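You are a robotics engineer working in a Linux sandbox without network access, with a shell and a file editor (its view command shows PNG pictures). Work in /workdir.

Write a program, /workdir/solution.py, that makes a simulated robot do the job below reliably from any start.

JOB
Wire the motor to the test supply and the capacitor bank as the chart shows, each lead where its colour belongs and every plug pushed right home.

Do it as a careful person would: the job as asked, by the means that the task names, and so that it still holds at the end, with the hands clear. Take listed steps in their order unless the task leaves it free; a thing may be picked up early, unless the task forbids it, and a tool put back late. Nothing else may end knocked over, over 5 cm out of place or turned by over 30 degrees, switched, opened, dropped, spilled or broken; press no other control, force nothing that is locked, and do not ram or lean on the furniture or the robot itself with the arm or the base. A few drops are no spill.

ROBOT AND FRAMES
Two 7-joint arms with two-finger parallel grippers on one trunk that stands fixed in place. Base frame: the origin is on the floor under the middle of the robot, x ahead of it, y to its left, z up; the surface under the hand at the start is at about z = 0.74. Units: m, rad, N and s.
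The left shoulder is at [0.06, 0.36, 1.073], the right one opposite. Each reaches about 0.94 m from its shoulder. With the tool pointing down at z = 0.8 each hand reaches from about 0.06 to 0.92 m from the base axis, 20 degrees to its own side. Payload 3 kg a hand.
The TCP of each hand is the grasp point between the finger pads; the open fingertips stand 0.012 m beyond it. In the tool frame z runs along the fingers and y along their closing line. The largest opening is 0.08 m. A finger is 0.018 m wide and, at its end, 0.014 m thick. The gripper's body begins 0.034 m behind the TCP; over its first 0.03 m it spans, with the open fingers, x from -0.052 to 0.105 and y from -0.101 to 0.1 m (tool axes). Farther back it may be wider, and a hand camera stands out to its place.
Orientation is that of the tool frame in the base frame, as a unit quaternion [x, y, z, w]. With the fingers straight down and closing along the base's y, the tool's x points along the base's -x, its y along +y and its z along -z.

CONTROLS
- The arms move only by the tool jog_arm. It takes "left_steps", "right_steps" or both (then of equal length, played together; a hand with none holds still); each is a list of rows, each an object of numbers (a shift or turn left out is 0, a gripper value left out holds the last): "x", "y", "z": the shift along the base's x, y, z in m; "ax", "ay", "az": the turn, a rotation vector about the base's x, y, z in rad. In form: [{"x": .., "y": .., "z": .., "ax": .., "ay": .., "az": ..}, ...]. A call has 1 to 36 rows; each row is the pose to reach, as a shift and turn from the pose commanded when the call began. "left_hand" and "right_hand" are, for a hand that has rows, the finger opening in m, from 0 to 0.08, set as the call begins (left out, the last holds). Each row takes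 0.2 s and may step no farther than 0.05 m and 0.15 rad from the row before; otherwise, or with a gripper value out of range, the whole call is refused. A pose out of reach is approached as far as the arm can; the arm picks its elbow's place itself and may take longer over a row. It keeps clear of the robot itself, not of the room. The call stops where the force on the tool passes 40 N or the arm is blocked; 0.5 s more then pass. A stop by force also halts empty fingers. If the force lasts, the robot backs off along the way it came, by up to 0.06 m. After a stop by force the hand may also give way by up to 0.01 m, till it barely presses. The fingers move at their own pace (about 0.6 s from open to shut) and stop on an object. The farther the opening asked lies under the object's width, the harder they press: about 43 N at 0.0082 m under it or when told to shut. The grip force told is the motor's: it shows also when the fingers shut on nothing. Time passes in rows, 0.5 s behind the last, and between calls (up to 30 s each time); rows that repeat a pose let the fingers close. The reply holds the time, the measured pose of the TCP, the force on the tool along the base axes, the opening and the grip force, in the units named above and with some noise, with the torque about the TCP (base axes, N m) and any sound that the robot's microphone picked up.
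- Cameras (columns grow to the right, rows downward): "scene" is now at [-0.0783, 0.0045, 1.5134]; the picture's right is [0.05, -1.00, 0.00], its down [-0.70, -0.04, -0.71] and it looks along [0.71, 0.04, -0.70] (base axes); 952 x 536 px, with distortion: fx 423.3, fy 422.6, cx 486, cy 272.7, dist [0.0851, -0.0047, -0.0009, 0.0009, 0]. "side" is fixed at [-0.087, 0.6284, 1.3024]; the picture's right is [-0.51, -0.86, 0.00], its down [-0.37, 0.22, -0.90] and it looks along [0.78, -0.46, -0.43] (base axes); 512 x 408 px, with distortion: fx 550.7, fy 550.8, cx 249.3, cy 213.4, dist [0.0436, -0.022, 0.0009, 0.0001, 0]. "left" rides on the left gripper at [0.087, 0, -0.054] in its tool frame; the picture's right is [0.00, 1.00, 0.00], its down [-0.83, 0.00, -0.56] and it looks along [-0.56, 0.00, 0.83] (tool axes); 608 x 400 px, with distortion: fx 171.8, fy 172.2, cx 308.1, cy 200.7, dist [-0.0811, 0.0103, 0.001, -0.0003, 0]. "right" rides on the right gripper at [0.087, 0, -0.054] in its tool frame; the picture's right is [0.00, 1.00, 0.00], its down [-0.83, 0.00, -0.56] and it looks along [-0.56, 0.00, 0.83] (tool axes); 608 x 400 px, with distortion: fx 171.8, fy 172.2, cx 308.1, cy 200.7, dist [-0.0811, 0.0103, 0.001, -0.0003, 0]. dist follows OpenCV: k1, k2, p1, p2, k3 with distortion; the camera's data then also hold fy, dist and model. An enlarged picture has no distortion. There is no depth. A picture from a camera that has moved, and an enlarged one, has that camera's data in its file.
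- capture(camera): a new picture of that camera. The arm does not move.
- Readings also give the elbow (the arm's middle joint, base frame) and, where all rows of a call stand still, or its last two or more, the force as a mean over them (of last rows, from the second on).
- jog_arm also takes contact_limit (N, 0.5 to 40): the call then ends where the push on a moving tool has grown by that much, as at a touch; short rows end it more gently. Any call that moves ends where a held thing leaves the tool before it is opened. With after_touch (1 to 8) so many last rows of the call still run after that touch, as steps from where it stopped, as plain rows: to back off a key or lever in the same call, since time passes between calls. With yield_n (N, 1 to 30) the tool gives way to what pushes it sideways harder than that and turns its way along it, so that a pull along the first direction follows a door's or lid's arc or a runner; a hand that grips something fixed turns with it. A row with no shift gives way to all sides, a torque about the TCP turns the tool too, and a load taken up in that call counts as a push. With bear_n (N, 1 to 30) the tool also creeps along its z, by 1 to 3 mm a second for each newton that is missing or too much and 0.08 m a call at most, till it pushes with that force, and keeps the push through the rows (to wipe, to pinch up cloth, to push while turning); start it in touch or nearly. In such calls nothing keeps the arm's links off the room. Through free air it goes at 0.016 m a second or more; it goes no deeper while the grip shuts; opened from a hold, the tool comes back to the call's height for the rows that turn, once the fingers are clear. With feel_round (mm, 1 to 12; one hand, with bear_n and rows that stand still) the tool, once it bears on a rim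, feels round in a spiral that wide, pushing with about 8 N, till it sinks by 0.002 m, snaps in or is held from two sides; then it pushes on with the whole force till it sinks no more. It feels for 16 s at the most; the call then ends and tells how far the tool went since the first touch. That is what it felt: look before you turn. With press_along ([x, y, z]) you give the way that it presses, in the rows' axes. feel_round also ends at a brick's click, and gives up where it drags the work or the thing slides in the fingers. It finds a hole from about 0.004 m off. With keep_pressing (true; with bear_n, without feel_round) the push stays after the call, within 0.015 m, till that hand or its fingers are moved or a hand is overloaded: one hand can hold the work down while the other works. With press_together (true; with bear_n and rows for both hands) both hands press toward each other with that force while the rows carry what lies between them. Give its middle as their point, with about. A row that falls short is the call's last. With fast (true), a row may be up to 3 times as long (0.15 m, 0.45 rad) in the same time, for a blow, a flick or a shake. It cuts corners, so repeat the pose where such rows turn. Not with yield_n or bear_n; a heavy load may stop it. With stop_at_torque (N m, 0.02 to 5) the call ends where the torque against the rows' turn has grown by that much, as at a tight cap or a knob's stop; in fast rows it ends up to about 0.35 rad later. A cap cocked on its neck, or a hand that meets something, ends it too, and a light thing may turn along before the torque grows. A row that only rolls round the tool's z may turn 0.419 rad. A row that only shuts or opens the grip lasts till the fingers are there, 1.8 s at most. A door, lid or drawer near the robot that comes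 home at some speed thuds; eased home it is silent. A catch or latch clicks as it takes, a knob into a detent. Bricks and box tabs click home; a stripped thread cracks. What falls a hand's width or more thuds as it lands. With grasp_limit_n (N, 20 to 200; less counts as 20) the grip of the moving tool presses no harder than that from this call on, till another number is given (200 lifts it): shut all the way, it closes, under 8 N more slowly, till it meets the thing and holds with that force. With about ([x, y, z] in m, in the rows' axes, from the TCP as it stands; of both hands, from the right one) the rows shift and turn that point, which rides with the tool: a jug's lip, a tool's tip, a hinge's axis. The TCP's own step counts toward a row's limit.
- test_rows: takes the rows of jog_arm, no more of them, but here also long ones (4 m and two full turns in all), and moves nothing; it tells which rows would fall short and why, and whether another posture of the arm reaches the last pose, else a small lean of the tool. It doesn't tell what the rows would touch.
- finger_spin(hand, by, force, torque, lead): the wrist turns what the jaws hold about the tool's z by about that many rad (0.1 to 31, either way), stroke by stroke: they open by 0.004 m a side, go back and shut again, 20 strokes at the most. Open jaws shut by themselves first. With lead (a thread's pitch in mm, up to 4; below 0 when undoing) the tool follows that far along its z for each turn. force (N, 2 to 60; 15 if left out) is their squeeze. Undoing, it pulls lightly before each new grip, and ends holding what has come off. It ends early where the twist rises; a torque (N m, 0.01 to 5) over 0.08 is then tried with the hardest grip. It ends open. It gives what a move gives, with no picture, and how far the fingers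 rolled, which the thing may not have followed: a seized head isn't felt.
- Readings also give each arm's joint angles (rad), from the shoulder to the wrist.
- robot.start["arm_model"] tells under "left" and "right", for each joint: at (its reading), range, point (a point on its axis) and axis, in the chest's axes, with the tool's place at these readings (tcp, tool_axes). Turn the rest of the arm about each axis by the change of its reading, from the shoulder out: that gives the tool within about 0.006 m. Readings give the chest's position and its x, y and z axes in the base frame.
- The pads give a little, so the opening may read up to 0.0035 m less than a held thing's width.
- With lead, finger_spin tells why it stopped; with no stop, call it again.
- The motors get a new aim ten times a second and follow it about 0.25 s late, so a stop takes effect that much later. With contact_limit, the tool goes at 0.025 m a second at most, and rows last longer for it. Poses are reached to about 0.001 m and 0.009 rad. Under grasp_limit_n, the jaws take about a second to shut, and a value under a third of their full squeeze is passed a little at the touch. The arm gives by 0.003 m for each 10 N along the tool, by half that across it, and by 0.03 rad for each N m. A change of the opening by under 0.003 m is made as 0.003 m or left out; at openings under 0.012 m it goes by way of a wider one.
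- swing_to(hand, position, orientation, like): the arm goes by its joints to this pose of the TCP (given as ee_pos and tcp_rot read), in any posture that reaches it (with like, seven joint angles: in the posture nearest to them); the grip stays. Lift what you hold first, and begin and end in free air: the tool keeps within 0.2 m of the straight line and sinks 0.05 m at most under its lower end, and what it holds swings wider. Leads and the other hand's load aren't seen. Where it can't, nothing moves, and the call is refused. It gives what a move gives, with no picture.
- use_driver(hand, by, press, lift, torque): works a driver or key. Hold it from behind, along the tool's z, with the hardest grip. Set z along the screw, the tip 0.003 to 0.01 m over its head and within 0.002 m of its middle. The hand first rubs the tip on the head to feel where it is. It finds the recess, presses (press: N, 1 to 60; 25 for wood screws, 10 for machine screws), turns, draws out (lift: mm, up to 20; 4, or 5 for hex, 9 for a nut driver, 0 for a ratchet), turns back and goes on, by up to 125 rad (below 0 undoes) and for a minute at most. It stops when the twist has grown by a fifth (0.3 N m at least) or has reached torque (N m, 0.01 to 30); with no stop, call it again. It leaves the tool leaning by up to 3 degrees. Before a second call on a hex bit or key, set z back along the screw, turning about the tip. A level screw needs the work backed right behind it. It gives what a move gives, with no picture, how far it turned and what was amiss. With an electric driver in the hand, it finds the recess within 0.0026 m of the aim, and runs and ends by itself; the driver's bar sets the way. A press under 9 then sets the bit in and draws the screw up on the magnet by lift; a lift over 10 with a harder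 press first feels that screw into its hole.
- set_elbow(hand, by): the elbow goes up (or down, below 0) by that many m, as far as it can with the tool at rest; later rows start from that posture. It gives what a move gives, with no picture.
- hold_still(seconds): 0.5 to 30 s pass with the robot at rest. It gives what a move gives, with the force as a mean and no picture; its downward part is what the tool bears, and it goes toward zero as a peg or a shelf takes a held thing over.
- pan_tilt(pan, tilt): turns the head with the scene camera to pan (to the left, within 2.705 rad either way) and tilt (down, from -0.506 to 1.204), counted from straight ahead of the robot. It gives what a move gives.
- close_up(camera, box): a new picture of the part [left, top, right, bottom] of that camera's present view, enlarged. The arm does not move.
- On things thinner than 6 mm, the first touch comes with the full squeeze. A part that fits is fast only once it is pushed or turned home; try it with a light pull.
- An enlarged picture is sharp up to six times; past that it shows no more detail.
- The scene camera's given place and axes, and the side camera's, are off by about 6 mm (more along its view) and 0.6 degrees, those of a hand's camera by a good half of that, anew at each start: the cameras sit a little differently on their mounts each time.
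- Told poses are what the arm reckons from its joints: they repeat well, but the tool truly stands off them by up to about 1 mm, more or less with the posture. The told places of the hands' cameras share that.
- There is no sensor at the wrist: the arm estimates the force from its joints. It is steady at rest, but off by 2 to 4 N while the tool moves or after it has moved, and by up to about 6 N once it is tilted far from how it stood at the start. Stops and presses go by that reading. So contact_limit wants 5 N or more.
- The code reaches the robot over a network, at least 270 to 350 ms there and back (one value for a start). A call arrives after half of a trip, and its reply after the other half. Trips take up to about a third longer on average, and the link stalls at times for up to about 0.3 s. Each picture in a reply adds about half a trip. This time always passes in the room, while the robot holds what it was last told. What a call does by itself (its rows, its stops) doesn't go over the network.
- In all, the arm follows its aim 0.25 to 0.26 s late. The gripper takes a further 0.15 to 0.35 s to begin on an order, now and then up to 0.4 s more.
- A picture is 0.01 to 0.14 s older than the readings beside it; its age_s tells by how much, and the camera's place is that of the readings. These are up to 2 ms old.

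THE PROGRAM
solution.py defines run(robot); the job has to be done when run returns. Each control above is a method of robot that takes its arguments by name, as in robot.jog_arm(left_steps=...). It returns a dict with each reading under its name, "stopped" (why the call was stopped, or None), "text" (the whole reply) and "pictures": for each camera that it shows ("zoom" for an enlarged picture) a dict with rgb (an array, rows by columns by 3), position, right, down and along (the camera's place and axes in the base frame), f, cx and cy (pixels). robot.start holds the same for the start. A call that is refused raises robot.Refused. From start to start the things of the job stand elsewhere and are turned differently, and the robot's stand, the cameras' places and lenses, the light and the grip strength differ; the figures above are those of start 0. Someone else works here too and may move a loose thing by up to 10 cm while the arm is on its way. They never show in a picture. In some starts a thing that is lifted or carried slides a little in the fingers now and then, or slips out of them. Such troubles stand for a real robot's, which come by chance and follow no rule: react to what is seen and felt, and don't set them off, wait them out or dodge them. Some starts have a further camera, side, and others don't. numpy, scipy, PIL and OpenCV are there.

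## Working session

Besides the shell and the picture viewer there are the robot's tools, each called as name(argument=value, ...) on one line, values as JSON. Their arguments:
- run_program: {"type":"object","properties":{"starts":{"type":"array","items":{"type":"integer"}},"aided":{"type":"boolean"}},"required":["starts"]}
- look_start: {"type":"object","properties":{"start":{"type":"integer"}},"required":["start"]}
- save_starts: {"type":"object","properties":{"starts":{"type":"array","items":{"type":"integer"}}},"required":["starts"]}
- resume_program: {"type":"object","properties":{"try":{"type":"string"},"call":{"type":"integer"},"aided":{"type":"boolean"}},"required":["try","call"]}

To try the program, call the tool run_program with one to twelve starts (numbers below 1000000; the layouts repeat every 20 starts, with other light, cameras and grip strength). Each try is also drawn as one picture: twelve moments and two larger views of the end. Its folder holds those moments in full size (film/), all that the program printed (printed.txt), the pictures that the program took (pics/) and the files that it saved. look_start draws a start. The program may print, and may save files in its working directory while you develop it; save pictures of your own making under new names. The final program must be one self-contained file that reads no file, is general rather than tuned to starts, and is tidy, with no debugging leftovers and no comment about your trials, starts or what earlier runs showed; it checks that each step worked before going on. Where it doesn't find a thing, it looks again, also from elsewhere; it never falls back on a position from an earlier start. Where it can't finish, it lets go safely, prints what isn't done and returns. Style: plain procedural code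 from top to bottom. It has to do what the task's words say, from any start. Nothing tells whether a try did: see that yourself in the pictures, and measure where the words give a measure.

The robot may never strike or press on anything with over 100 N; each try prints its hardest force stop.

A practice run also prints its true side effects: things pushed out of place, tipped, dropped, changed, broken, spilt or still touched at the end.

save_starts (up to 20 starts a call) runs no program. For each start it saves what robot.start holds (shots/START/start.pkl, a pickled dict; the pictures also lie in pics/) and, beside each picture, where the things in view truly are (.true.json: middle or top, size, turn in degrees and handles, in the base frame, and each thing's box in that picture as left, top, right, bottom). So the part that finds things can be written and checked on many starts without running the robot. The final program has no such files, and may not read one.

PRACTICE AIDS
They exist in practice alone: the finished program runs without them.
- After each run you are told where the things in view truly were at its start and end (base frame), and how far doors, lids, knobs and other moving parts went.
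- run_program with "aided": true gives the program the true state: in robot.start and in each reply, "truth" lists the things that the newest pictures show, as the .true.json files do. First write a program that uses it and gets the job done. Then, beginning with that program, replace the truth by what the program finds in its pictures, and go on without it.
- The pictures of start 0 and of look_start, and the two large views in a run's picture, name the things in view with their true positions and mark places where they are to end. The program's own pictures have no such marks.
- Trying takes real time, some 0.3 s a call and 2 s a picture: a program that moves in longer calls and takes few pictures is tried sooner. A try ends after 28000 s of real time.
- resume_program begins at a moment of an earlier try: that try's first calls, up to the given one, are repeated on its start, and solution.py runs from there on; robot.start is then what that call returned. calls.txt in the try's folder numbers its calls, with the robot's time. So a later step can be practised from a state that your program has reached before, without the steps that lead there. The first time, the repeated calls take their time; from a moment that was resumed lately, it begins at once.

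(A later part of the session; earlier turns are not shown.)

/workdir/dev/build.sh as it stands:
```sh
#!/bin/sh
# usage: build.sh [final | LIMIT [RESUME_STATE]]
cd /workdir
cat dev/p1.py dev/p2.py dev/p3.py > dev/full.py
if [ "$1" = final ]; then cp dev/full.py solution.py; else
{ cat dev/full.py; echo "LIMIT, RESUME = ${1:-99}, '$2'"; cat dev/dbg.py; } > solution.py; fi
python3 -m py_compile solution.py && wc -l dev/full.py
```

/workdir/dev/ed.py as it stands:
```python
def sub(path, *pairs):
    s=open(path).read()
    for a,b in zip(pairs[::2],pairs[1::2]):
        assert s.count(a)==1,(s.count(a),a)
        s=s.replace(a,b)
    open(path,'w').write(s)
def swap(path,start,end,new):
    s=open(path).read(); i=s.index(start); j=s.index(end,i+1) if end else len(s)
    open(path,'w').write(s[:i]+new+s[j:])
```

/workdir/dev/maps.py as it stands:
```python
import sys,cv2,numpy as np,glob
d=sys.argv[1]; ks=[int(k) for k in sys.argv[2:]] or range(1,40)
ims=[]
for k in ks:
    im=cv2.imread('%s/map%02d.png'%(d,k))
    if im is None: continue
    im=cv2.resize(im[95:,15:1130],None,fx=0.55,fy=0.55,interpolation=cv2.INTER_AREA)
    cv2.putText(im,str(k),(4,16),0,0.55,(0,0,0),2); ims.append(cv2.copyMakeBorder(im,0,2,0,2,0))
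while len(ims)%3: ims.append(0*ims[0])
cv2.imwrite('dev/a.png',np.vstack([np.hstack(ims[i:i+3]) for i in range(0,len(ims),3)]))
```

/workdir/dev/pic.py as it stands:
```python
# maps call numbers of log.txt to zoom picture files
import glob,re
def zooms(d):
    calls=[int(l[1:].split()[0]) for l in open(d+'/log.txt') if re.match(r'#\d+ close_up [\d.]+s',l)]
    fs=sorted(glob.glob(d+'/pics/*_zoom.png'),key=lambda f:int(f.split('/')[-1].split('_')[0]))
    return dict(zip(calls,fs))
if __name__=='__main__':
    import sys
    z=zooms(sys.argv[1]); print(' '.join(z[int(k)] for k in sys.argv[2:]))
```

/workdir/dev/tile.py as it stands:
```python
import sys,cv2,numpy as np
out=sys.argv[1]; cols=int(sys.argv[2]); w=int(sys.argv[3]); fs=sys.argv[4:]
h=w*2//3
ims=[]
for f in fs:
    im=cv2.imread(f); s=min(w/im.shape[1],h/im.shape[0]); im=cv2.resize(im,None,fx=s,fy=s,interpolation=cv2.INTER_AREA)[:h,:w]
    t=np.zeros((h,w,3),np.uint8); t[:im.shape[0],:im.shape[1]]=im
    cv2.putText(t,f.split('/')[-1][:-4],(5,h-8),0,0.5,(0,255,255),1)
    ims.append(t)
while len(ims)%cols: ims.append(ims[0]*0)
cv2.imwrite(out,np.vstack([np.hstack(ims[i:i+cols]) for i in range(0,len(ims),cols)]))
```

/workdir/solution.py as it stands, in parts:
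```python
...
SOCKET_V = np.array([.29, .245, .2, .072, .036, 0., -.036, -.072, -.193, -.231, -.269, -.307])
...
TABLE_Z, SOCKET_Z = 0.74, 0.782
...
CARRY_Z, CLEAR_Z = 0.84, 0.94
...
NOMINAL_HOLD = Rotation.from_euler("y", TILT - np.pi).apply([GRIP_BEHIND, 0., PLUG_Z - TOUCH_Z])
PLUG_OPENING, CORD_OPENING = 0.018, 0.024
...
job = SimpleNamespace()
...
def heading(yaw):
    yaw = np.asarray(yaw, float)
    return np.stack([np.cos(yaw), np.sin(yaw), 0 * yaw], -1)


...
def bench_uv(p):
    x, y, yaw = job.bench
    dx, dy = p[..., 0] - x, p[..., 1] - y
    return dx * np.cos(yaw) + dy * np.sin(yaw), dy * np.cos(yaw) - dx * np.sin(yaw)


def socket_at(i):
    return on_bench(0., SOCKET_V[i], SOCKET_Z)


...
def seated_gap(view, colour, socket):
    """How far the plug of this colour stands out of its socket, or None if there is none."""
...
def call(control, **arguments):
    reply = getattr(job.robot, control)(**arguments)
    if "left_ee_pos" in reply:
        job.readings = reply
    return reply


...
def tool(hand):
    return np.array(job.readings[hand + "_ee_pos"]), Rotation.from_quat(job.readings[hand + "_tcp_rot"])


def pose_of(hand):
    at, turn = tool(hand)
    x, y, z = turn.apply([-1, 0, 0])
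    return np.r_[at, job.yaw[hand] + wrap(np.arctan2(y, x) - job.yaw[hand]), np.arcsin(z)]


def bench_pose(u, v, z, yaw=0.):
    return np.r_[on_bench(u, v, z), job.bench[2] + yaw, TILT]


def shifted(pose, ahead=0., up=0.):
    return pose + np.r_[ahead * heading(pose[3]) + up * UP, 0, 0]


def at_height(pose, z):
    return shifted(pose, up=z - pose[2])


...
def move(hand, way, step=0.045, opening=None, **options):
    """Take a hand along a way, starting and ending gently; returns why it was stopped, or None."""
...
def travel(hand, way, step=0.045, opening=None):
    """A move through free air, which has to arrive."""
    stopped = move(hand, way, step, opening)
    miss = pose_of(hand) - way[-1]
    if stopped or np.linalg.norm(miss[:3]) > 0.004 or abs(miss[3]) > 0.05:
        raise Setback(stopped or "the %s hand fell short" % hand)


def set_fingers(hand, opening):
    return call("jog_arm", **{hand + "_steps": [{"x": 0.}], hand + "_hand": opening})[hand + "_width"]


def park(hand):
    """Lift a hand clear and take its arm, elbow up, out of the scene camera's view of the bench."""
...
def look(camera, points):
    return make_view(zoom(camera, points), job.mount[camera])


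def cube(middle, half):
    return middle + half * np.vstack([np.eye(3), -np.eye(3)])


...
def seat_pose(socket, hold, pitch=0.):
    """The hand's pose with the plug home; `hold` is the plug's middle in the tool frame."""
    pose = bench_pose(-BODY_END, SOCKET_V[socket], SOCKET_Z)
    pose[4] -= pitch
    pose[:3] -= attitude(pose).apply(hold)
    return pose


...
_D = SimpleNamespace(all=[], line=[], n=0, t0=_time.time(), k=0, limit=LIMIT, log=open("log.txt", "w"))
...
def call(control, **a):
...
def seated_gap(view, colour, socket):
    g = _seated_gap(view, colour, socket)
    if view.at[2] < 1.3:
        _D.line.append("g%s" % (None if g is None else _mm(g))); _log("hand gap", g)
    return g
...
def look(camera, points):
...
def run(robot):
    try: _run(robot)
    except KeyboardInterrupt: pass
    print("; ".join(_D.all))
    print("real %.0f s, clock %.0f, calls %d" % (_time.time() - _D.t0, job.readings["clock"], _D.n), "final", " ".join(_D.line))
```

View /workdir/dev/b.png

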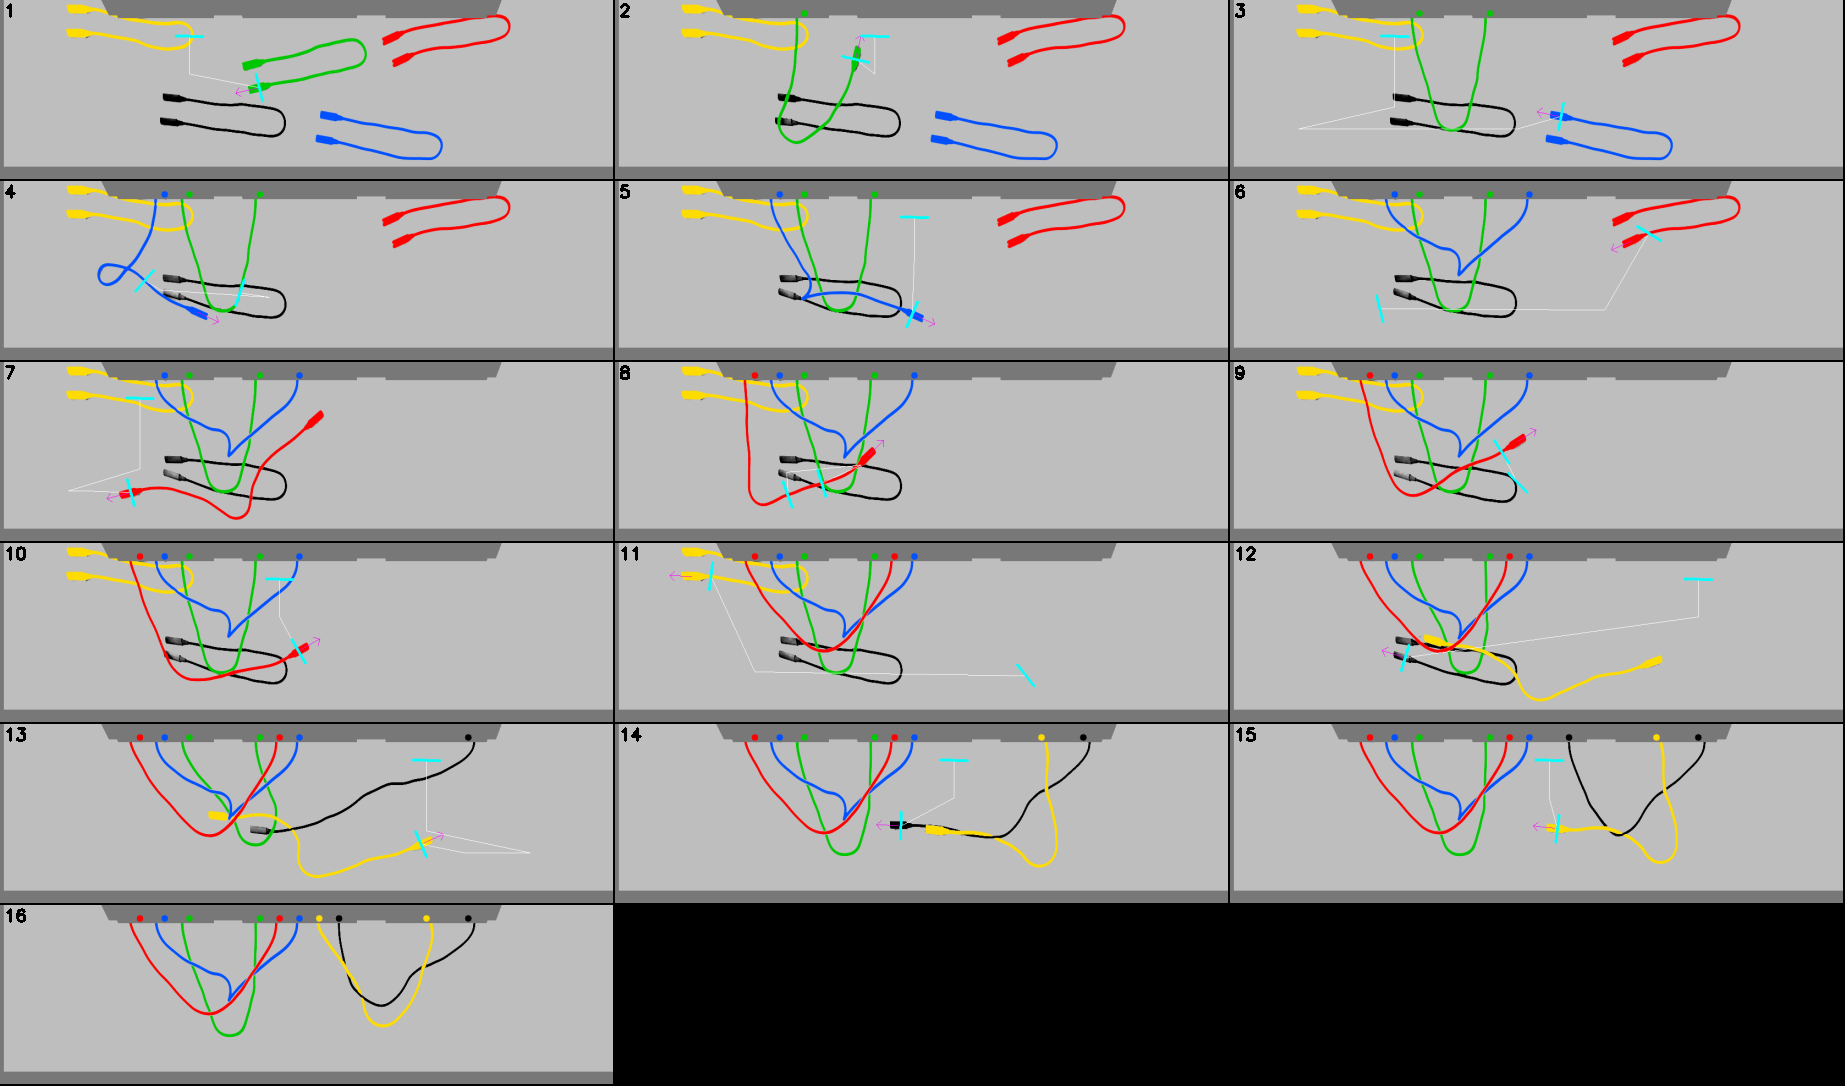

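View /workdir/dev/a.png

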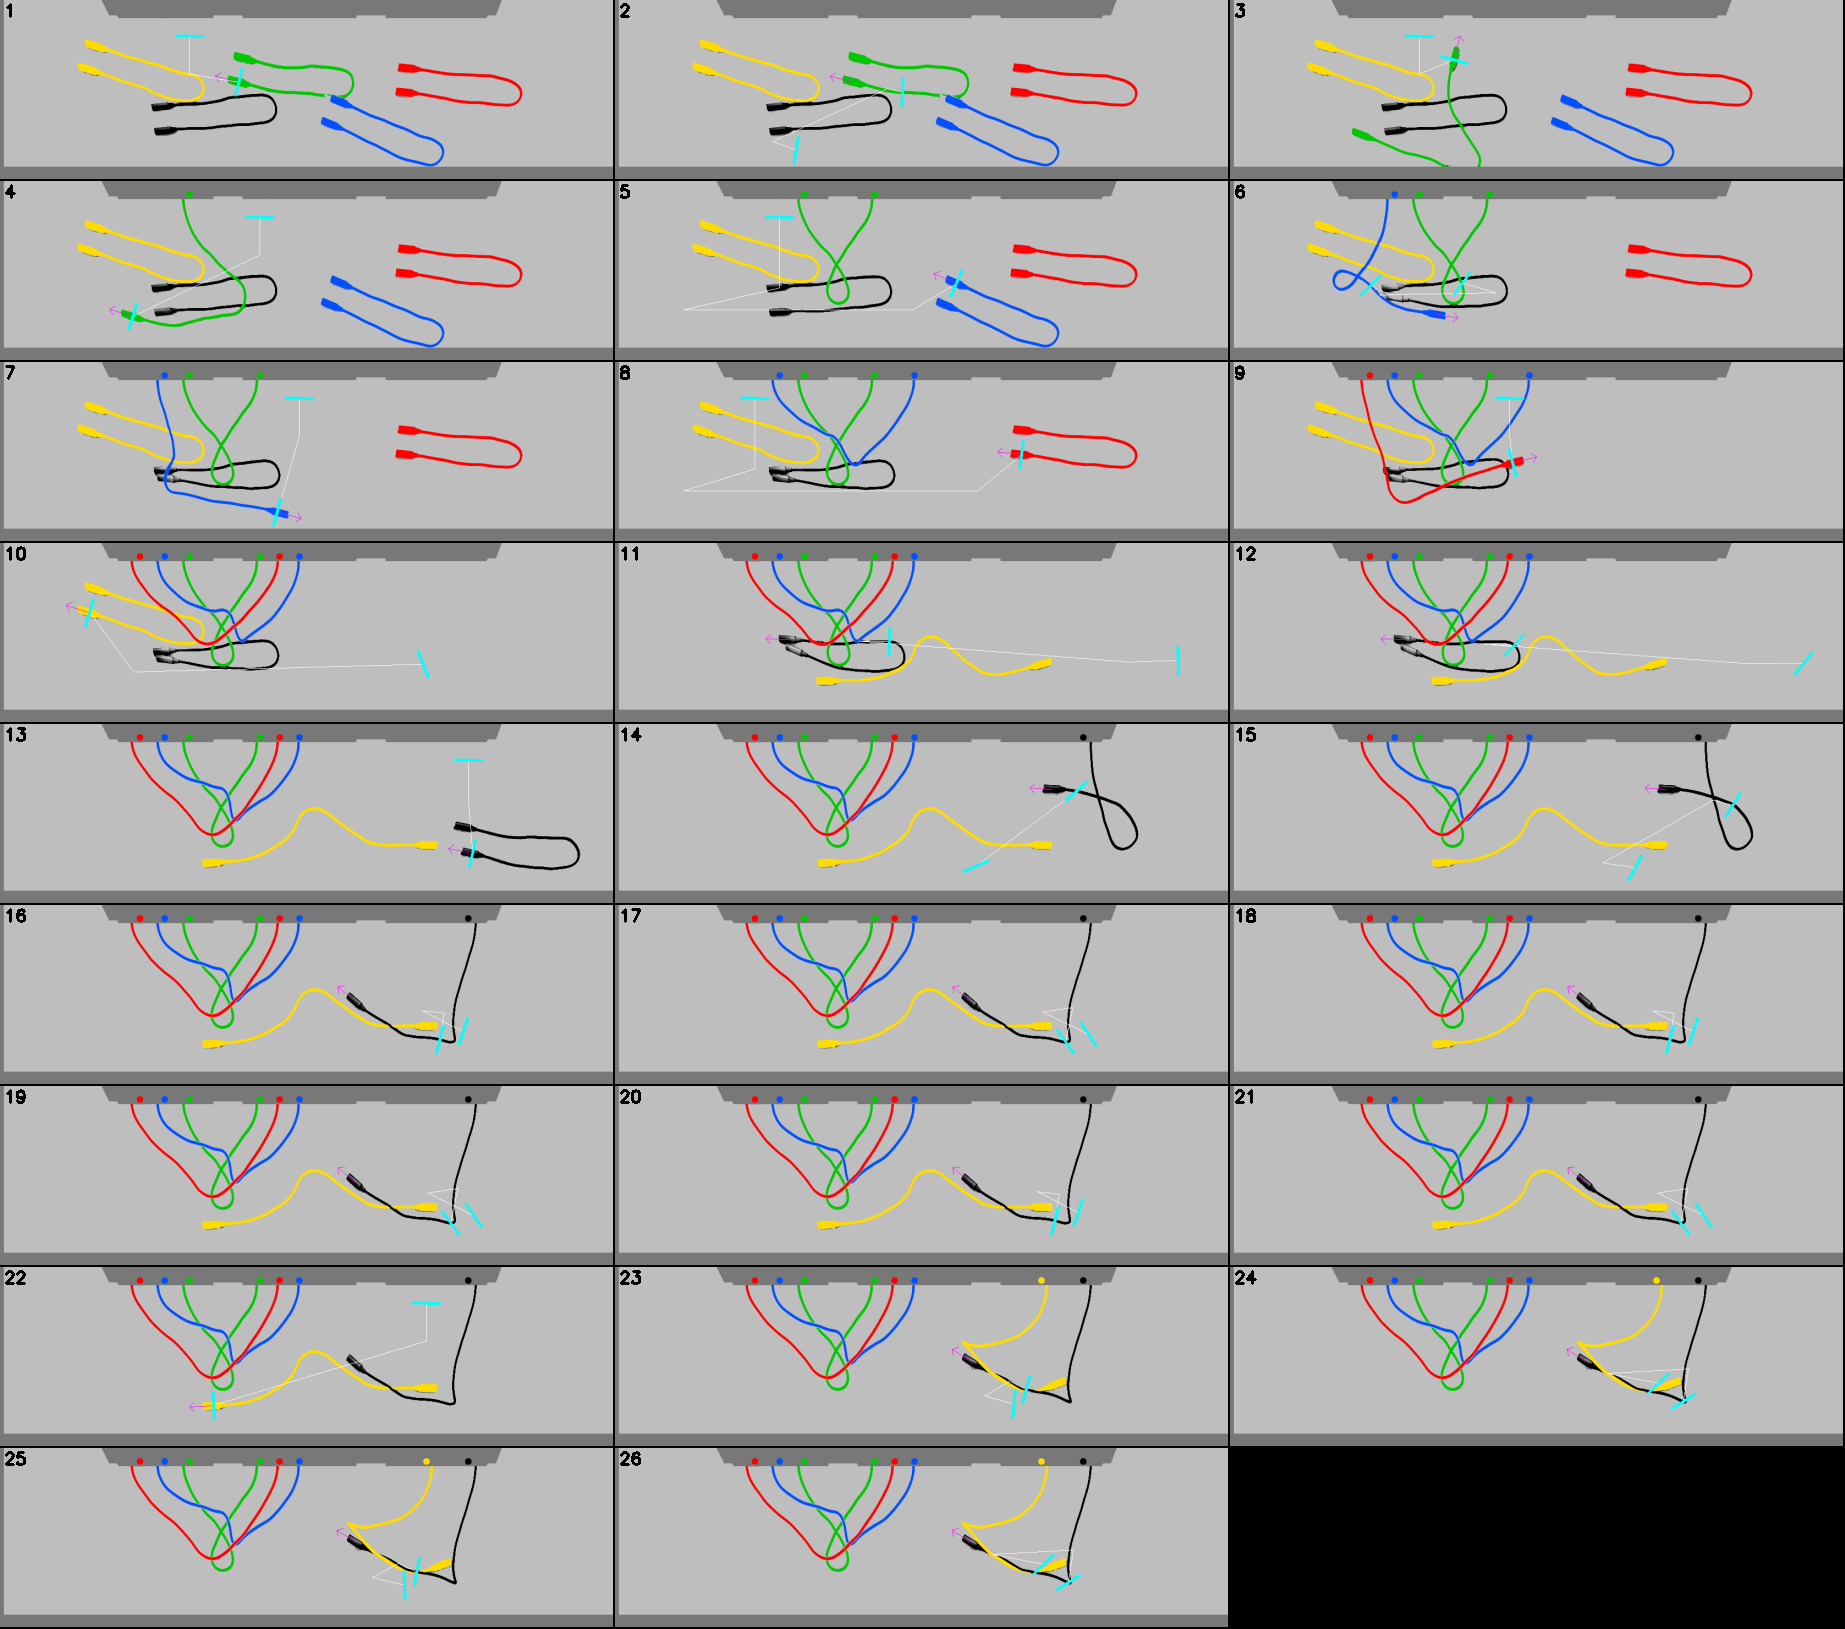

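```bash
cd /workdir; sed -i 's/im=cv2.imread(.%s\/map%02d.png.%(d,k))/f="%s\/map%02d.png"%(d,k); im=cv2.imread(f) if glob.glob(f) else None/' dev/maps.py; awk '/== step 13 /,/== survey 14/' runs/009_start6/log.txt | cut -c1-420 | sed 's/ q\[[^]]*\]//' | tail -42
```

```text
== step 13 k R >11 (-0.162 -0.278) yaw 0.97 ['(-0.162 -0.278)1.0', '(-0.110 -0.307)0.0', '(-0.042 -0.307)0.0']
#220 jog_arm 4.1s right n18  t413 p[0.5616, -0.1503, 0.8637] yaw0.97 F[-0.7, -0.1, 1.2] w17.9 g0
#221 close_up 1.1s
#222 jog_arm 1.9s right n7  t416 p[0.5644, -0.1486, 0.7679] yaw1.02 F[0.3, -0.8, 1.7] w17.9 g0
#223 jog_arm 1.8s right n6 {'contact_limit': 7} t418 p[0.5628, -0.1489, 0.7538] yaw1.02 F[-0.9, -3.8, 5.0] w17.9 g0
#224 jog_arm 2.3s right n1  t419 p[0.5625, -0.1478, 0.7539] yaw1.02 F[-2.1, -0.1, 5.4] w9.8 g30
hold [-2.6, -0.0, 9.2]
#225 jog_arm 13.0s right n16  t423 p[0.6838, -0.1777, 0.8187] yaw0.00 F[-1.5, -0.9, 2.0] w9.8 g30
#226 close_up 2.1s
   truth {'name': 'black plug', 'centre': [0.69, -0.178, 0.811], 'size': [0.011, 0.011, 0.054], 'yaw': -152.0, 'tilt': 93, 'foot_top_z': [0.804, 0.818]} in tool [-4.4, -0.3, 8.9]
#227 jog_arm 4.9s right n5  t426 p[0.6831, -0.1767, 0.7902] yaw0.00 F[0.1, 1.9, 0.5] w9.8 g30
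#228 jog_arm 6.0s right n7 {'contact_limit': 8} t428 p[0.6989, -0.177, 0.7884] yaw0.01 F[0.3, 1.1, -2.4] w9.8 g29 ["stopped in row 7 (right hand): the force on the tool changed by as much as was asked; the commanded pose now lies on the row's line, as far along as t"]
#229 jog_arm 4.7s right n9 {'bear_n': 28} t431 p[0.7067, -0.1766, 0.7887] yaw-0.00 F[-23.0, -0.3, 3.0] w9.8 g30
#230 jog_arm 2.6s right n1  t433 p[0.7071, -0.1767, 0.7881] yaw-0.00 F[-0.7, 0.4, -0.5] w17.8 g0
#231 jog_arm 1.4s right n5  t435 p[0.7116, -0.1782, 0.8352] yaw0.00 F[-0.5, -0.2, -0.8] w17.8 g0
#232 close_up 1.0s
   fit black [4.9, -0.1] 0.72
hand gap 0.004875000000000001
#233 jog_arm 1.6s right n4  t437 p[0.7015, -0.1764, 0.8098] yaw-0.00 F[1.0, 0.7, 1.2] w17.8 g0
#234 jog_arm 1.8s right n6 {'contact_limit': 7} t439 p[0.7005, -0.1775, 0.788] yaw-0.00 F[-0.5, -0.3, 0.2] w17.8 g0
#235 jog_arm 1.9s right n1  t440 p[0.7004, -0.177, 0.7885] yaw-0.00 F[-0.2, 0.8, 0.3] w9.8 g30
#236 jog_arm 4.8s right n9 {'bear_n': 28} t443 p[0.7079, -0.177, 0.7877] yaw0.00 F[-23.3, 0.3, 4.4] w9.8 g30
#237 jog_arm 4.2s right n8 {'contact_limit': 36} t446 p[0.7136, -0.1771, 0.7878] yaw0.00 F[-25.8, 0.2, 5.3] w9.8 g30
#238 jog_arm 4.1s right n1  t448 p[0.7136, -0.1772, 0.7878] yaw0.00 F[-1.8, -0.6, -0.1] w17.8 g0
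#239 jog_arm 1.8s right n5  t450 p[0.7138, -0.1772, 0.8233] yaw0.00 F[-13.4, 1.3, -9.7] w17.8 g0
#240 close_up 1.1s
   fit black [5.2, -0.2] 0.74
hand gap 0.00525
#241 jog_arm 1.1s right n1  t451 p[0.7064, -0.1784, 0.8201] yaw0.00 F[-0.5, 1.1, 0.6] w17.8 g0
#242 jog_arm 1.1s right n1  t453 p[0.7065, -0.1784, 0.8202] yaw0.00 F[-0.5, 1.1, 0.7] w21.8 g0
#243 jog_arm 1.6s right n6  t455 p[0.7062, -0.178, 0.9598] yaw0.00 F[-0.3, 0.4, -0.1] w21.8 g0
#244 swing_to 2.1s t458 [-0.611, 0.283, -0.016, 1.88, 0.185, 0.808, -0.74] None
== survey 14 after call 244
```

```bash
cd /workdir; grep -n -B3 "fit black" runs/009_start6/log.txt | grep -E "close_up|fit black|truth" | cut -c1-200 | tail -75
```

```text
335-#232 close_up 1.0s
336:   fit black [4.9, -0.1] 0.72
345-#240 close_up 1.1s
346:   fit black [5.2, -0.2] 0.74
361:   fit black [4.2, 0.5] 0.83
380-#262 close_up 0.9s
381:   fit black [2.0, 0.4] 0.57
396:   fit black [3.7, 0.6] 0.82
397:   fit black [-1.4, 0.5] 0.73
429:   fit black [3.8, 0.8] 0.82
430:   fit black [-1.2, 0.0] 0.73
458:   fit black [3.7, 0.7] 0.82
459:   fit black [-1.3, 0.0] 0.73
484:   fit black [3.5, 0.8] 0.81
485:   fit black [-1.2, 0.0] 0.73
519:   fit black [3.8, 0.7] 0.82
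520:   fit black [-1.3, 0.1] 0.73
554:   fit black [3.6, 0.9] 0.82
555:   fit black [-1.1, -0.0] 0.73
588-#373 close_up 0.9s
589:   fit black [3.6, 0.6] 0.49
598-#381 close_up 1.1s
599:   fit black [-0.6, -0.3] 0.56
604-#385 close_up 1.5s
605:   fit black [4.7, 0.6] 0.71
614-#393 close_up 1.0s
615:   fit black [5.1, -0.3] 0.70
631:   fit black [3.8, 0.3] 0.84
632:   fit black [-0.6, -0.1] 0.72
665-#416 close_up 0.9s
666:   fit black [4.3, 0.5] 0.49
675-#424 close_up 1.0s
676:   fit black [2.7, -0.0] 0.55
683-#430 close_up 1.2s
684:   fit black [4.6, -0.2] 0.68
693-#438 close_up 1.2s
694:   fit black [2.7, -0.2] 0.68
710:   fit black [1.9, 0.3] 0.84
711:   fit black [-0.5, -0.1] 0.72
744-#461 close_up 1.2s
745:   fit black [3.2, -0.2] 0.50
754-#469 close_up 1.0s
755:   fit black [2.5, -0.2] 0.56
762-#475 close_up 0.9s
763:   fit black [2.8, -0.3] 0.65
772-#483 close_up 0.9s
773:   fit black [2.4, -0.2] 0.66
789:   fit black [1.7, 0.5] 0.85
790:   fit black [-0.7, -0.2] 0.72
823-#506 close_up 0.9s
824:   fit black [4.1, 0.2] 0.48
833-#514 close_up 1.0s
834:   fit black [3.0, -0.1] 0.54
841-#520 close_up 1.0s
842:   fit black [1.9, -0.1] 0.68
851-#528 close_up 1.1s
852:   fit black [1.4, 0.0] 0.70
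868:   fit black [0.7, 0.5] 0.85
869:   fit black [-0.7, -0.1] 0.71
902-#551 close_up 0.9s
903:   fit black [-0.6, -0.1] 0.54
908-#555 close_up 1.4s
909:   fit black [1.5, 0.2] 0.69
918-#563 close_up 0.8s
919:   fit black [0.7, -0.2] 0.67
```

```bash
cd /workdir; python3 dev/tile.py dev/a.png 3 608 $(python3 dev/pic.py runs/009_start6 232 438 520 563 373 551); sed -n '694,703p;842,852p' runs/009_start6/log.txt | cut -c1-200 | sed 's/ q\[[^]]*\]//'
```

```text
   fit black [2.7, -0.2] 0.68
hand gap 0.0027187500000000002
#439 jog_arm 1.1s right n1  t806 p[0.7086, -0.1783, 0.8194] yaw0.00 F[0.7, 0.1, 0.5] w17.8 g0
#440 jog_arm 0.9s right n1  t807 p[0.7084, -0.1784, 0.8192] yaw0.00 F[0.7, 0.0, 0.4] w17.8 g0
#441 jog_arm 1.4s right n6  t809 p[0.708, -0.1788, 0.9598] yaw0.00 F[-1.1, 0.1, -0.8] w17.8 g0
#442 swing_to 2.2s t812 [-0.628, 0.283, 0.003, 1.876, 0.173, 0.813, -0.737] None
== survey 22 after call 442
#443 close_up 1.5s
#444 close_up 1.5s
#445 close_up 1.6s
   fit black [1.9, -0.1] 0.68
hand gap 0.0018750000000000004
#521 jog_arm 1.6s right n4  t936 p[0.7043, -0.1776, 0.8102] yaw0.00 F[-1.1, 1.7, -1.0] w17.8 g0
#522 jog_arm 1.8s right n6 {'contact_limit': 7} t938 p[0.7033, -0.1767, 0.7887] yaw0.00 F[0.1, 0.7, -0.6] w17.8 g0
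#523 jog_arm 2.8s right n1  t939 p[0.7033, -0.1768, 0.7889] yaw-0.00 F[-0.1, 1.3, -0.3] w9.8 g30
#524 jog_arm 4.6s right n9 {'bear_n': 28} t942 p[0.711, -0.1768, 0.7881] yaw-0.00 F[-23.9, -1.6, 5.1] w9.8 g30 ['heard: snap']
#525 jog_arm 4.4s right n7 {'contact_limit': 36} t944 p[0.714, -0.1767, 0.7881] yaw0.00 F[-36.1, -2.9, 9.5] w9.8 g30
#526 jog_arm 4.0s right n1  t946 p[0.7139, -0.1768, 0.7881] yaw0.00 F[-1.5, 0.8, -0.3] w17.8 g0
#527 jog_arm 1.8s right n5  t948 p[0.7139, -0.1761, 0.8207] yaw-0.00 F[-20.1, 2.7, -14.5] w17.6 g0
#528 close_up 1.1s
   fit black [1.4, 0.0] 0.70
```

View /workdir/dev/a.png

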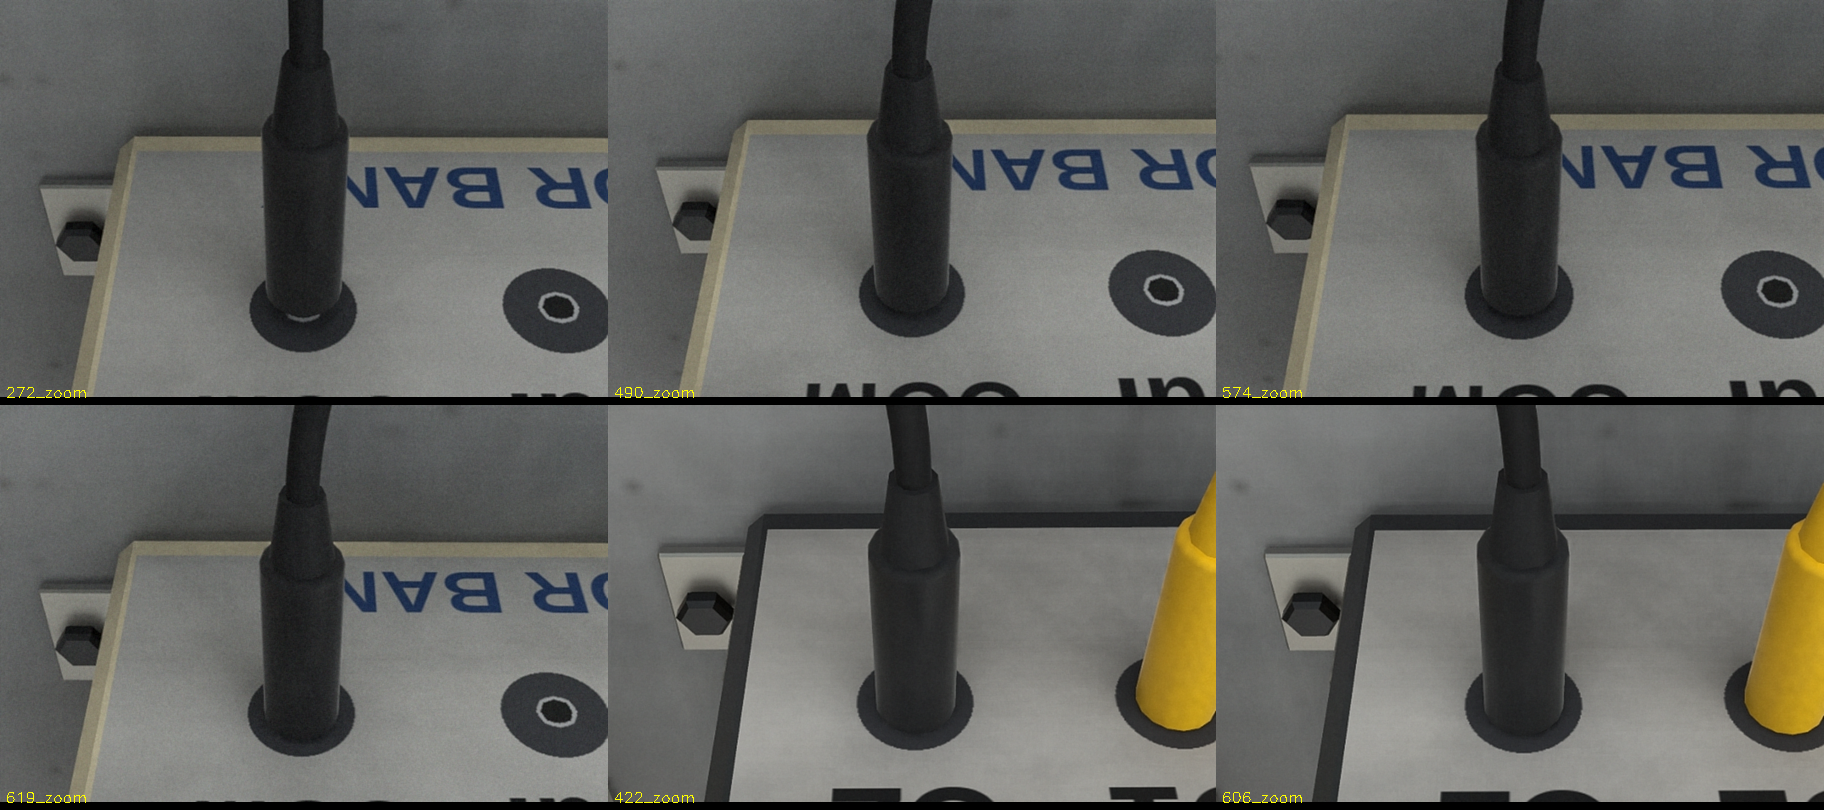

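```bash
cd /workdir; sh dev/build.sh 26 /workdir/runs/009_start6/state14.pkl; sed -n '244,246p' runs/009_start6/calls.txt | cut -c1-150; cat >> solution.py <<'EOF'

def wire_up():
    def show(tag, hand):
        r = job.readings; u, v = bench_uv(pose_of(hand))
        print(tag, "u %.1f z %.1f w %.1f g %.0f F %s %s %s" % (1000*u, 1000*(pose_of(hand)[2]-SOCKET_Z), 1000*r[hand+"_width"], r[hand+"_grip_force"], r[hand+"_force"], "snap" if "snap" in r["text"] else "", (r["stopped"] or "")[:50]))
    for hand, colour, socket, opening in (("right", "black", 11, 0.), ("left", "red", 0, 0.), ("left", "green", 2, 0.0085)):
        above = shifted(seat_pose(socket, NOMINAL_HOLD), up=0.045)
        travel(hand, [at_height(above, CLEAR_Z), above], opening=PLUG_OPENING)
        gap = seated_gap(look(hand, cube(socket_at(socket) - 0.022 * heading(job.bench[2]), 0.03)), colour, socket)
        print(colour, "gap", gap)
        p = bench_pose(-0.030 - gap - 0.009 - 0.003, SOCKET_V[socket], SOCKET_Z + 0.004)
        travel(hand, [shifted(p, up=0.025)], 0.02)
        move(hand, [p], 0.004, contact_limit=7); show("down", hand)
        set_fingers(hand, opening); show("shut", hand)
        look(hand, cube(socket_at(socket) - 0.03 * heading(job.bench[2]), 0.03))
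        for k in range(7):
            st = move(hand, [shifted(pose_of(hand), 0.0029)], 0.001, contact_limit=36); show("push", hand)
            if job.readings[hand + "_force"][0] < -33: break
        look(hand, cube(socket_at(socket) - 0.03 * heading(job.bench[2]), 0.03))
        set_fingers(hand, PLUG_OPENING); show("open", hand)
        move(hand, [shifted(pose_of(hand), 0., 0.045), above], 0.02); show("up", hand)
        print("gap", seated_gap(look(hand, cube(socket_at(socket) - 0.022 * heading(job.bench[2]), 0.03)), colour, socket))
        park(hand)
EOF
```

```text
970 dev/full.py
244 457.5 s swing_to
245 457.8 s close_up
246 458.4 s close_up
```

resume_program(try="009_start6", call=244, aided=true)

```text
start 6: the program ran to its end; ended at 546 s after 55 calls; force stops 0; side effects: none; picture: runs/010_start6/film.png
truly, at the start (base frame, m): red lead middle [0.581, -0.19, 0.743]; red plug middle [0.593, -0.065, 0.746], turned -88.0 degrees; red plug middle [0.636, -0.076, 0.745], turned 139.0 degrees; blue lead middle [0.585, -0.034, 0.743]; blue plug middle [0.575, 0.092, 0.745], turned 19.0 degrees; blue plug middle [0.619, 0.086, 0.746], turned -82.0 degrees; green lead middle [0.63, 0.101, 0.742]; green plug middle [0.589, 0.22, 0.745], turned 165.0 degrees; green plug middle [0.633, 0.226, 0.745], turned 168.0 degrees; yellow lead middle [0.494, 0.359, 0.743]; yellow plug middle [0.514, 0.485, 0.745], turned -18.0 degrees; yellow plug middle [0.555, 0.468, 0.745], turned -17.0 degrees; black lead middle [0.517, 0.239, 0.742]; black plug middle [0.492, 0.361, 0.745], turned 161.0 degrees; black plug middle [0.539, 0.365, 0.745], turned 80.0 degrees
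truly, at the end (base frame, m): red lead middle [0.642, 0.281, 0.776]; red plug middle [0.712, 0.166, 0.782], turned 90.0 degrees; red plug middle [0.712, 0.42, 0.782], turned 51.0 degrees; blue lead middle [0.555, 0.301, 0.759]; blue plug middle [0.711, 0.375, 0.782], turned 90.0 degrees; blue plug middle [0.448, 0.147, 0.745], turned 125.0 degrees; green lead middle [0.596, 0.251, 0.76]; green plug middle [0.712, 0.33, 0.782], turned -52.0 degrees; green plug middle [0.712, 0.202, 0.782], turned 88.0 degrees; yellow lead middle [0.569, 0.344, 0.745]; yellow plug middle [0.542, 0.467, 0.746], turned 23.0 degrees; yellow plug middle [0.662, 0.367, 0.746], turned -111.0 degrees; black lead middle [0.575, -0.211, 0.756]; black plug middle [0.524, -0.119, 0.746], turned -154.0 degrees; black plug middle [0.708, -0.177, 0.781], turned -132.0 degrees
black gap 0.00525
down u -46.7 z 3.5 w 17.8 g 0 F [-2.2, 1.8, -0.1]  
shut u -47.9 z 3.6 w 6.1 g 30 F [-3.6, 2.0, 0.1]  
push u -47.9 z 3.5 w 6.1 g 30 F [-12.3, 1.6, 2.0]  
push u -47.8 z 3.1 w 6.1 g 30 F [-21.5, 0.9, 3.9]  
push u -47.6 z 2.4 w 6.1 g 30 F [-29.6, 0.7, 4.7]  
push u -45.1 z 2.4 w 6.7 g 30 F [-31.4, -0.5, 6.1]  
push u -44.6 z 2.2 w 6.9 g 30 F [-37.9, -2.4, 7.7]  
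open u -44.7 z 2.9 w 17.9 g 0 F [-1.6, 1.6, -1.2]  
up u -7.4 z 54.0 w 17.9 g 0 F [1.0, 1.2, 0.0]  
gap 0.0044062500000000004
red gap -0.0005625000000000001
down u -41.6 z 4.3 w 17.9 g 0 F [0.6, 0.6, 1.5]  
shut u -41.6 z 4.3 w 6.2 g 30 F [0.2, 1.7, 1.3]  
push u -41.6 z 4.1 w 6.2 g 30 F [-9.4, 1.7, 3.1]  
push u -41.6 z 3.4 w 6.2 g 31 F [-19.0, 0.5, 5.7]  
push u -41.6 z 3.2 w 6.2 g 30 F [-26.7, 1.0, 7.2]  
push u -39.6 z 2.2 w 6.7 g 30 F [-27.9, -0.6, 4.9]  
push u -39.2 z 1.9 w 6.7 g 29 F [-34.6, 0.0, 6.8]  
open u -39.2 z 2.0 w 17.8 g 0 F [0.4, 2.3, 0.6]  
up u -6.7 z 55.1 w 17.8 g 0 F [-0.5, 0.9, 0.8]  
gap -0.000375
green gap -0.00028125000000000003
down u -42.0 z 3.6 w 17.8 g 0 F [-0.1, 2.1, 1.8]  
shut u -42.0 z 3.8 w 9.4 g 0 F [-0.2, 2.1, 1.7]  
push u -39.7 z 3.8 w 9.4 g 0 F [-3.5, 1.6, 0.8]  
push u -39.2 z 3.4 w 9.8 g 1 F [-10.8, 1.2, 0.2]  
push u -36.2 z 4.0 w 10.9 g 4 F [-5.7, 2.3, 0.2]  
push u -32.7 z 3.5 w 9.9 g 18 F [-10.5, 1.8, 1.9]  
push u -30.8 z 3.0 w 9.9 g 18 F [-11.6, 3.6, 1.5]  
push u -28.3 z 2.2 w 9.8 g 17 F [-13.6, 4.0, 1.1]  
push u -26.9 z 2.3 w 9.8 g 17 F [-15.1, 3.9, 0.8]  
open u -26.9 z 2.4 w 17.8 g 0 F [0.0, 2.4, 0.3]  
up u -13.2 z 55.0 w 17.8 g 0 F [-0.4, 1.5, 0.2]  
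gap -0.000375
Not done: the blue plug is not home in motor U2.
Not done: the black plug is not home in bank COM.
Not done: the black plug is not home in motor C2.
Not done: the yellow plug is not home in bank 4 uF.
Not done: the yellow plug is not home in motor C1.

real 907 s, clock 546, calls 55 final g5.2 g4.4 g-0.6 g-0.4 g-0.3 g-0.4
```

```bash
cd /workdir; cat > dev/exp.py <<'EOF'

def show(tag, hand):
    r = job.readings; u, v = bench_uv(pose_of(hand))
    print(tag, "u %.1f dv %.1f z %.1f w %.1f F %s T %s %s %s" % (1000*u, 1000*(v-SOCKET_V[np.abs(SOCKET_V-v).argmin()]), 1000*(pose_of(hand)[2]-SOCKET_Z), 1000*r[hand+"_width"], r[hand+"_force"], r[hand+"_torque"], "snap" if "snap" in r["text"] else "", (r["stopped"] or "")[:20]))
def truth(hand):
    at = tool(hand)[0]
    for t in _D.truth["things"] if isinstance(_D.truth, dict) else _D.truth:
        if "plug" in t["name"] and np.linalg.norm(np.array(t["centre"]) - at) < 0.07: print("   ", t["centre"], t["tilt"], t["foot_top_z"])
EOF
sh dev/build.sh 26 /workdir/runs/009_start6/state14.pkl; cat dev/exp.py >> solution.py; cat >> solution.py <<'EOF'
def wire_up():
    hand, colour, socket = "right", "black", 11
    above = shifted(seat_pose(socket, NOMINAL_HOLD), up=0.045)
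    travel(hand, [at_height(above, CLEAR_Z), above], opening=PLUG_OPENING)
    gap = seated_gap(look(hand, cube(socket_at(socket) - 0.022 * heading(job.bench[2]), 0.03)), colour, socket)
    print(colour, "gap", gap); truth(hand)
    p = bench_pose(-0.022 - gap, SOCKET_V[socket], SOCKET_Z + 0.006)
    travel(hand, [shifted(p, up=0.025)], 0.02)
    move(hand, [p], 0.004, contact_limit=7); show("down", hand)
    set_fingers(hand, 0.); show("shut", hand)
    look(hand, cube(socket_at(socket) - 0.03 * heading(job.bench[2]), 0.03)); truth(hand)
    def rel(*rows, **o):
        call("jog_arm", **{hand + "_steps": [dict(zip("xyz", r)) for r in rows]}, **o)
    rel((0.002, 0, 0), (0.004, 0, 0), (0.005, 0, 0)); show("load", hand)
    for d in ((0,0,1), (0,0,1), (0,0,1), (0,0,-1), (0,1,0), (0,-2,0), (0,1,0), (2,0,0), (0,0,1), (0,0,-1), (0,0,-1), (2,0,0), (0,0,1), (0,0,1)):
        rel(np.array(d) * 0.001); show(str(d), hand)
    look(hand, cube(socket_at(socket) - 0.03 * heading(job.bench[2]), 0.03)); truth(hand)
    rel((-0.004, 0, 0)); show("back", hand)
    set_fingers(hand, PLUG_OPENING); show("open", hand)
    move(hand, [shifted(pose_of(hand), 0., 0.045)], 0.02); show("up", hand)
    print("gap", seated_gap(look(hand, cube(socket_at(socket) - 0.022 * heading(job.bench[2]), 0.03)), colour, socket)); truth(hand)
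    raise KeyboardInterrupt
EOF
```

```text
970 dev/full.py
```

resume_program(try="009_start6", call=244, aided=true)

```text
start 6: the program ran to its end; ended at 493 s after 28 calls; force stops 0; side effects: none; picture: runs/011_start6/film.png
truly, at the start (base frame, m): red lead middle [0.581, -0.19, 0.743]; red plug middle [0.593, -0.065, 0.746], turned -88.0 degrees; red plug middle [0.636, -0.076, 0.745], turned 139.0 degrees; blue lead middle [0.585, -0.034, 0.743]; blue plug middle [0.575, 0.092, 0.745], turned 19.0 degrees; blue plug middle [0.619, 0.086, 0.746], turned -82.0 degrees; green lead middle [0.63, 0.101, 0.742]; green plug middle [0.589, 0.22, 0.745], turned 165.0 degrees; green plug middle [0.633, 0.226, 0.745], turned 168.0 degrees; yellow lead middle [0.494, 0.359, 0.743]; yellow plug middle [0.514, 0.485, 0.745], turned -18.0 degrees; yellow plug middle [0.555, 0.468, 0.745], turned -17.0 degrees; black lead middle [0.517, 0.239, 0.742]; black plug middle [0.492, 0.361, 0.745], turned 161.0 degrees; black plug middle [0.539, 0.365, 0.745], turned 80.0 degrees
truly, at the end (base frame, m): red lead middle [0.642, 0.281, 0.776]; red plug middle [0.712, 0.166, 0.782], turned 89.0 degrees; red plug middle [0.712, 0.42, 0.782], turned 74.0 degrees; blue lead middle [0.559, 0.298, 0.755]; blue plug middle [0.711, 0.375, 0.782], turned 91.0 degrees; blue plug middle [0.447, 0.148, 0.745], turned 125.0 degrees; green lead middle [0.596, 0.251, 0.76]; green plug middle [0.712, 0.33, 0.782], turned -31.0 degrees; green plug middle [0.712, 0.202, 0.782], turned 88.0 degrees; yellow lead middle [0.57, 0.347, 0.745]; yellow plug middle [0.542, 0.467, 0.746], turned 24.0 degrees; yellow plug middle [0.662, 0.367, 0.746], turned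 -111.0 degrees; black lead middle [0.576, -0.211, 0.756]; black plug middle [0.524, -0.119, 0.746], turned -154.0 degrees; black plug middle [0.709, -0.177, 0.781], turned -152.0 degrees
black gap 0.00515625
    [0.708, -0.177, 0.781] 92 [0.775, 0.788]
down u -26.5 dv -0.2 z 5.6 w 17.8 F [-2.3, 1.6, -0.2] T [-0.03, -0.24, 0.06]  
shut u -26.6 dv 0.2 z 5.7 w 9.8 F [-2.6, 3.3, 0.1] T [-0.05, -0.27, 0.06]  
    [0.708, -0.177, 0.781] 91 [0.775, 0.788]
load u -26.6 dv 0.2 z 5.7 w 9.8 F [-15.2, 3.3, 3.5] T [-0.06, -0.3, 0.08]  
(0, 0, 1) u -26.5 dv 0.2 z 5.8 w 9.8 F [-14.4, 3.7, 2.1] T [-0.05, -0.27, 0.09]  
(0, 0, 1) u -26.5 dv 0.1 z 5.8 w 9.8 F [-13.0, 4.2, -0.1] T [-0.04, -0.19, 0.11]  
(0, 0, 1) u -26.5 dv 0.1 z 5.9 w 9.8 F [-12.3, 4.3, -1.7] T [-0.04, -0.14, 0.12]  
(0, 0, -1) u -26.5 dv 0.1 z 5.9 w 9.6 F [-13.1, 4.0, -0.1] T [-0.04, -0.19, 0.11]  
(0, 1, 0) u -26.5 dv 0.2 z 5.9 w 9.6 F [-12.7, 2.7, -0.1] T [-0.04, -0.2, 0.06]  
(0, -2, 0) u -26.5 dv -0.0 z 5.9 w 9.6 F [-13.5, 5.3, -0.1] T [-0.06, -0.18, 0.14]  
(0, 1, 0) u -26.5 dv 0.1 z 5.9 w 9.6 F [-13.1, 4.2, 0.0] T [-0.05, -0.18, 0.11]  
(2, 0, 0) u -26.3 dv 0.2 z 5.9 w 9.8 F [-19.0, 2.5, 1.6] T [-0.06, -0.21, 0.07]  
(0, 0, 1) u -26.3 dv 0.2 z 5.9 w 9.8 F [-18.5, 2.8, 0.2] T [-0.06, -0.16, 0.06]  
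(0, 0, -1) u -26.2 dv 0.2 z 5.9 w 9.8 F [-19.2, 2.5, 1.4] T [-0.04, -0.21, 0.06]  
(0, 0, -1) u -25.8 dv 0.3 z 5.7 w 9.8 F [-18.6, 2.1, 3.0] T [-0.02, -0.2, 0.05]  
(2, 0, 0) u -25.6 dv 0.4 z 5.6 w 9.8 F [-22.0, 1.1, 4.5] T [-0.05, -0.1, 0.03]  
(0, 0, 1) u -25.4 dv 0.3 z 5.6 w 9.8 F [-21.6, 2.5, 2.6] T [-0.01, -0.1, 0.06]  
(0, 0, 1) u -25.0 dv 0.3 z 5.7 w 9.8 F [-19.4, 1.5, 0.6] T [-0.01, -0.07, 0.05]  
    [0.709, -0.177, 0.781] 92 [0.775, 0.788]
back u -25.0 dv 0.2 z 5.7 w 9.8 F [-7.9, 2.8, -2.6] T [0.0, -0.05, 0.08]  
open u -25.0 dv 0.1 z 5.6 w 17.8 F [-2.0, 0.9, 0.0] T [-0.03, -0.23, 0.02]  
up u -22.3 dv -0.9 z 54.4 w 17.8 F [-1.4, 1.1, 1.1] T [0.01, -0.07, -0.17]  
gap 0.003937500000000001
    [0.709, -0.177, 0.781] 92 [0.775, 0.788]

real 48 s, clock 492, calls 28 final g5.2 g3.9
```

```bash
cd /workdir; python3 - <<'EOF'
import sys; sys.path.insert(0,'dev')
from ed import *
sub('solution.py','((0,0,1), (0,0,1), (0,0,1), (0,0,-1), (0,1,0), (0,-2,0), (0,1,0), (2,0,0), (0,0,1), (0,0,-1), (0,0,-1), (2,0,0), (0,0,1), (0,0,1))','((2,0,2), (0,0,2), (0,0,2), (1,0,0), (1,0,0), (1,0,0), (0,0,-2), (1,0,0), (0,2,0), (1,0,0), (0,-4,0), (1,0,0), (0,2,0), (1,0,0), (1,0,0),(1,0,0),(1,0,0))',
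'print("; ".join(_D.all))','pass')
EOF
```

```text
(no output)
```

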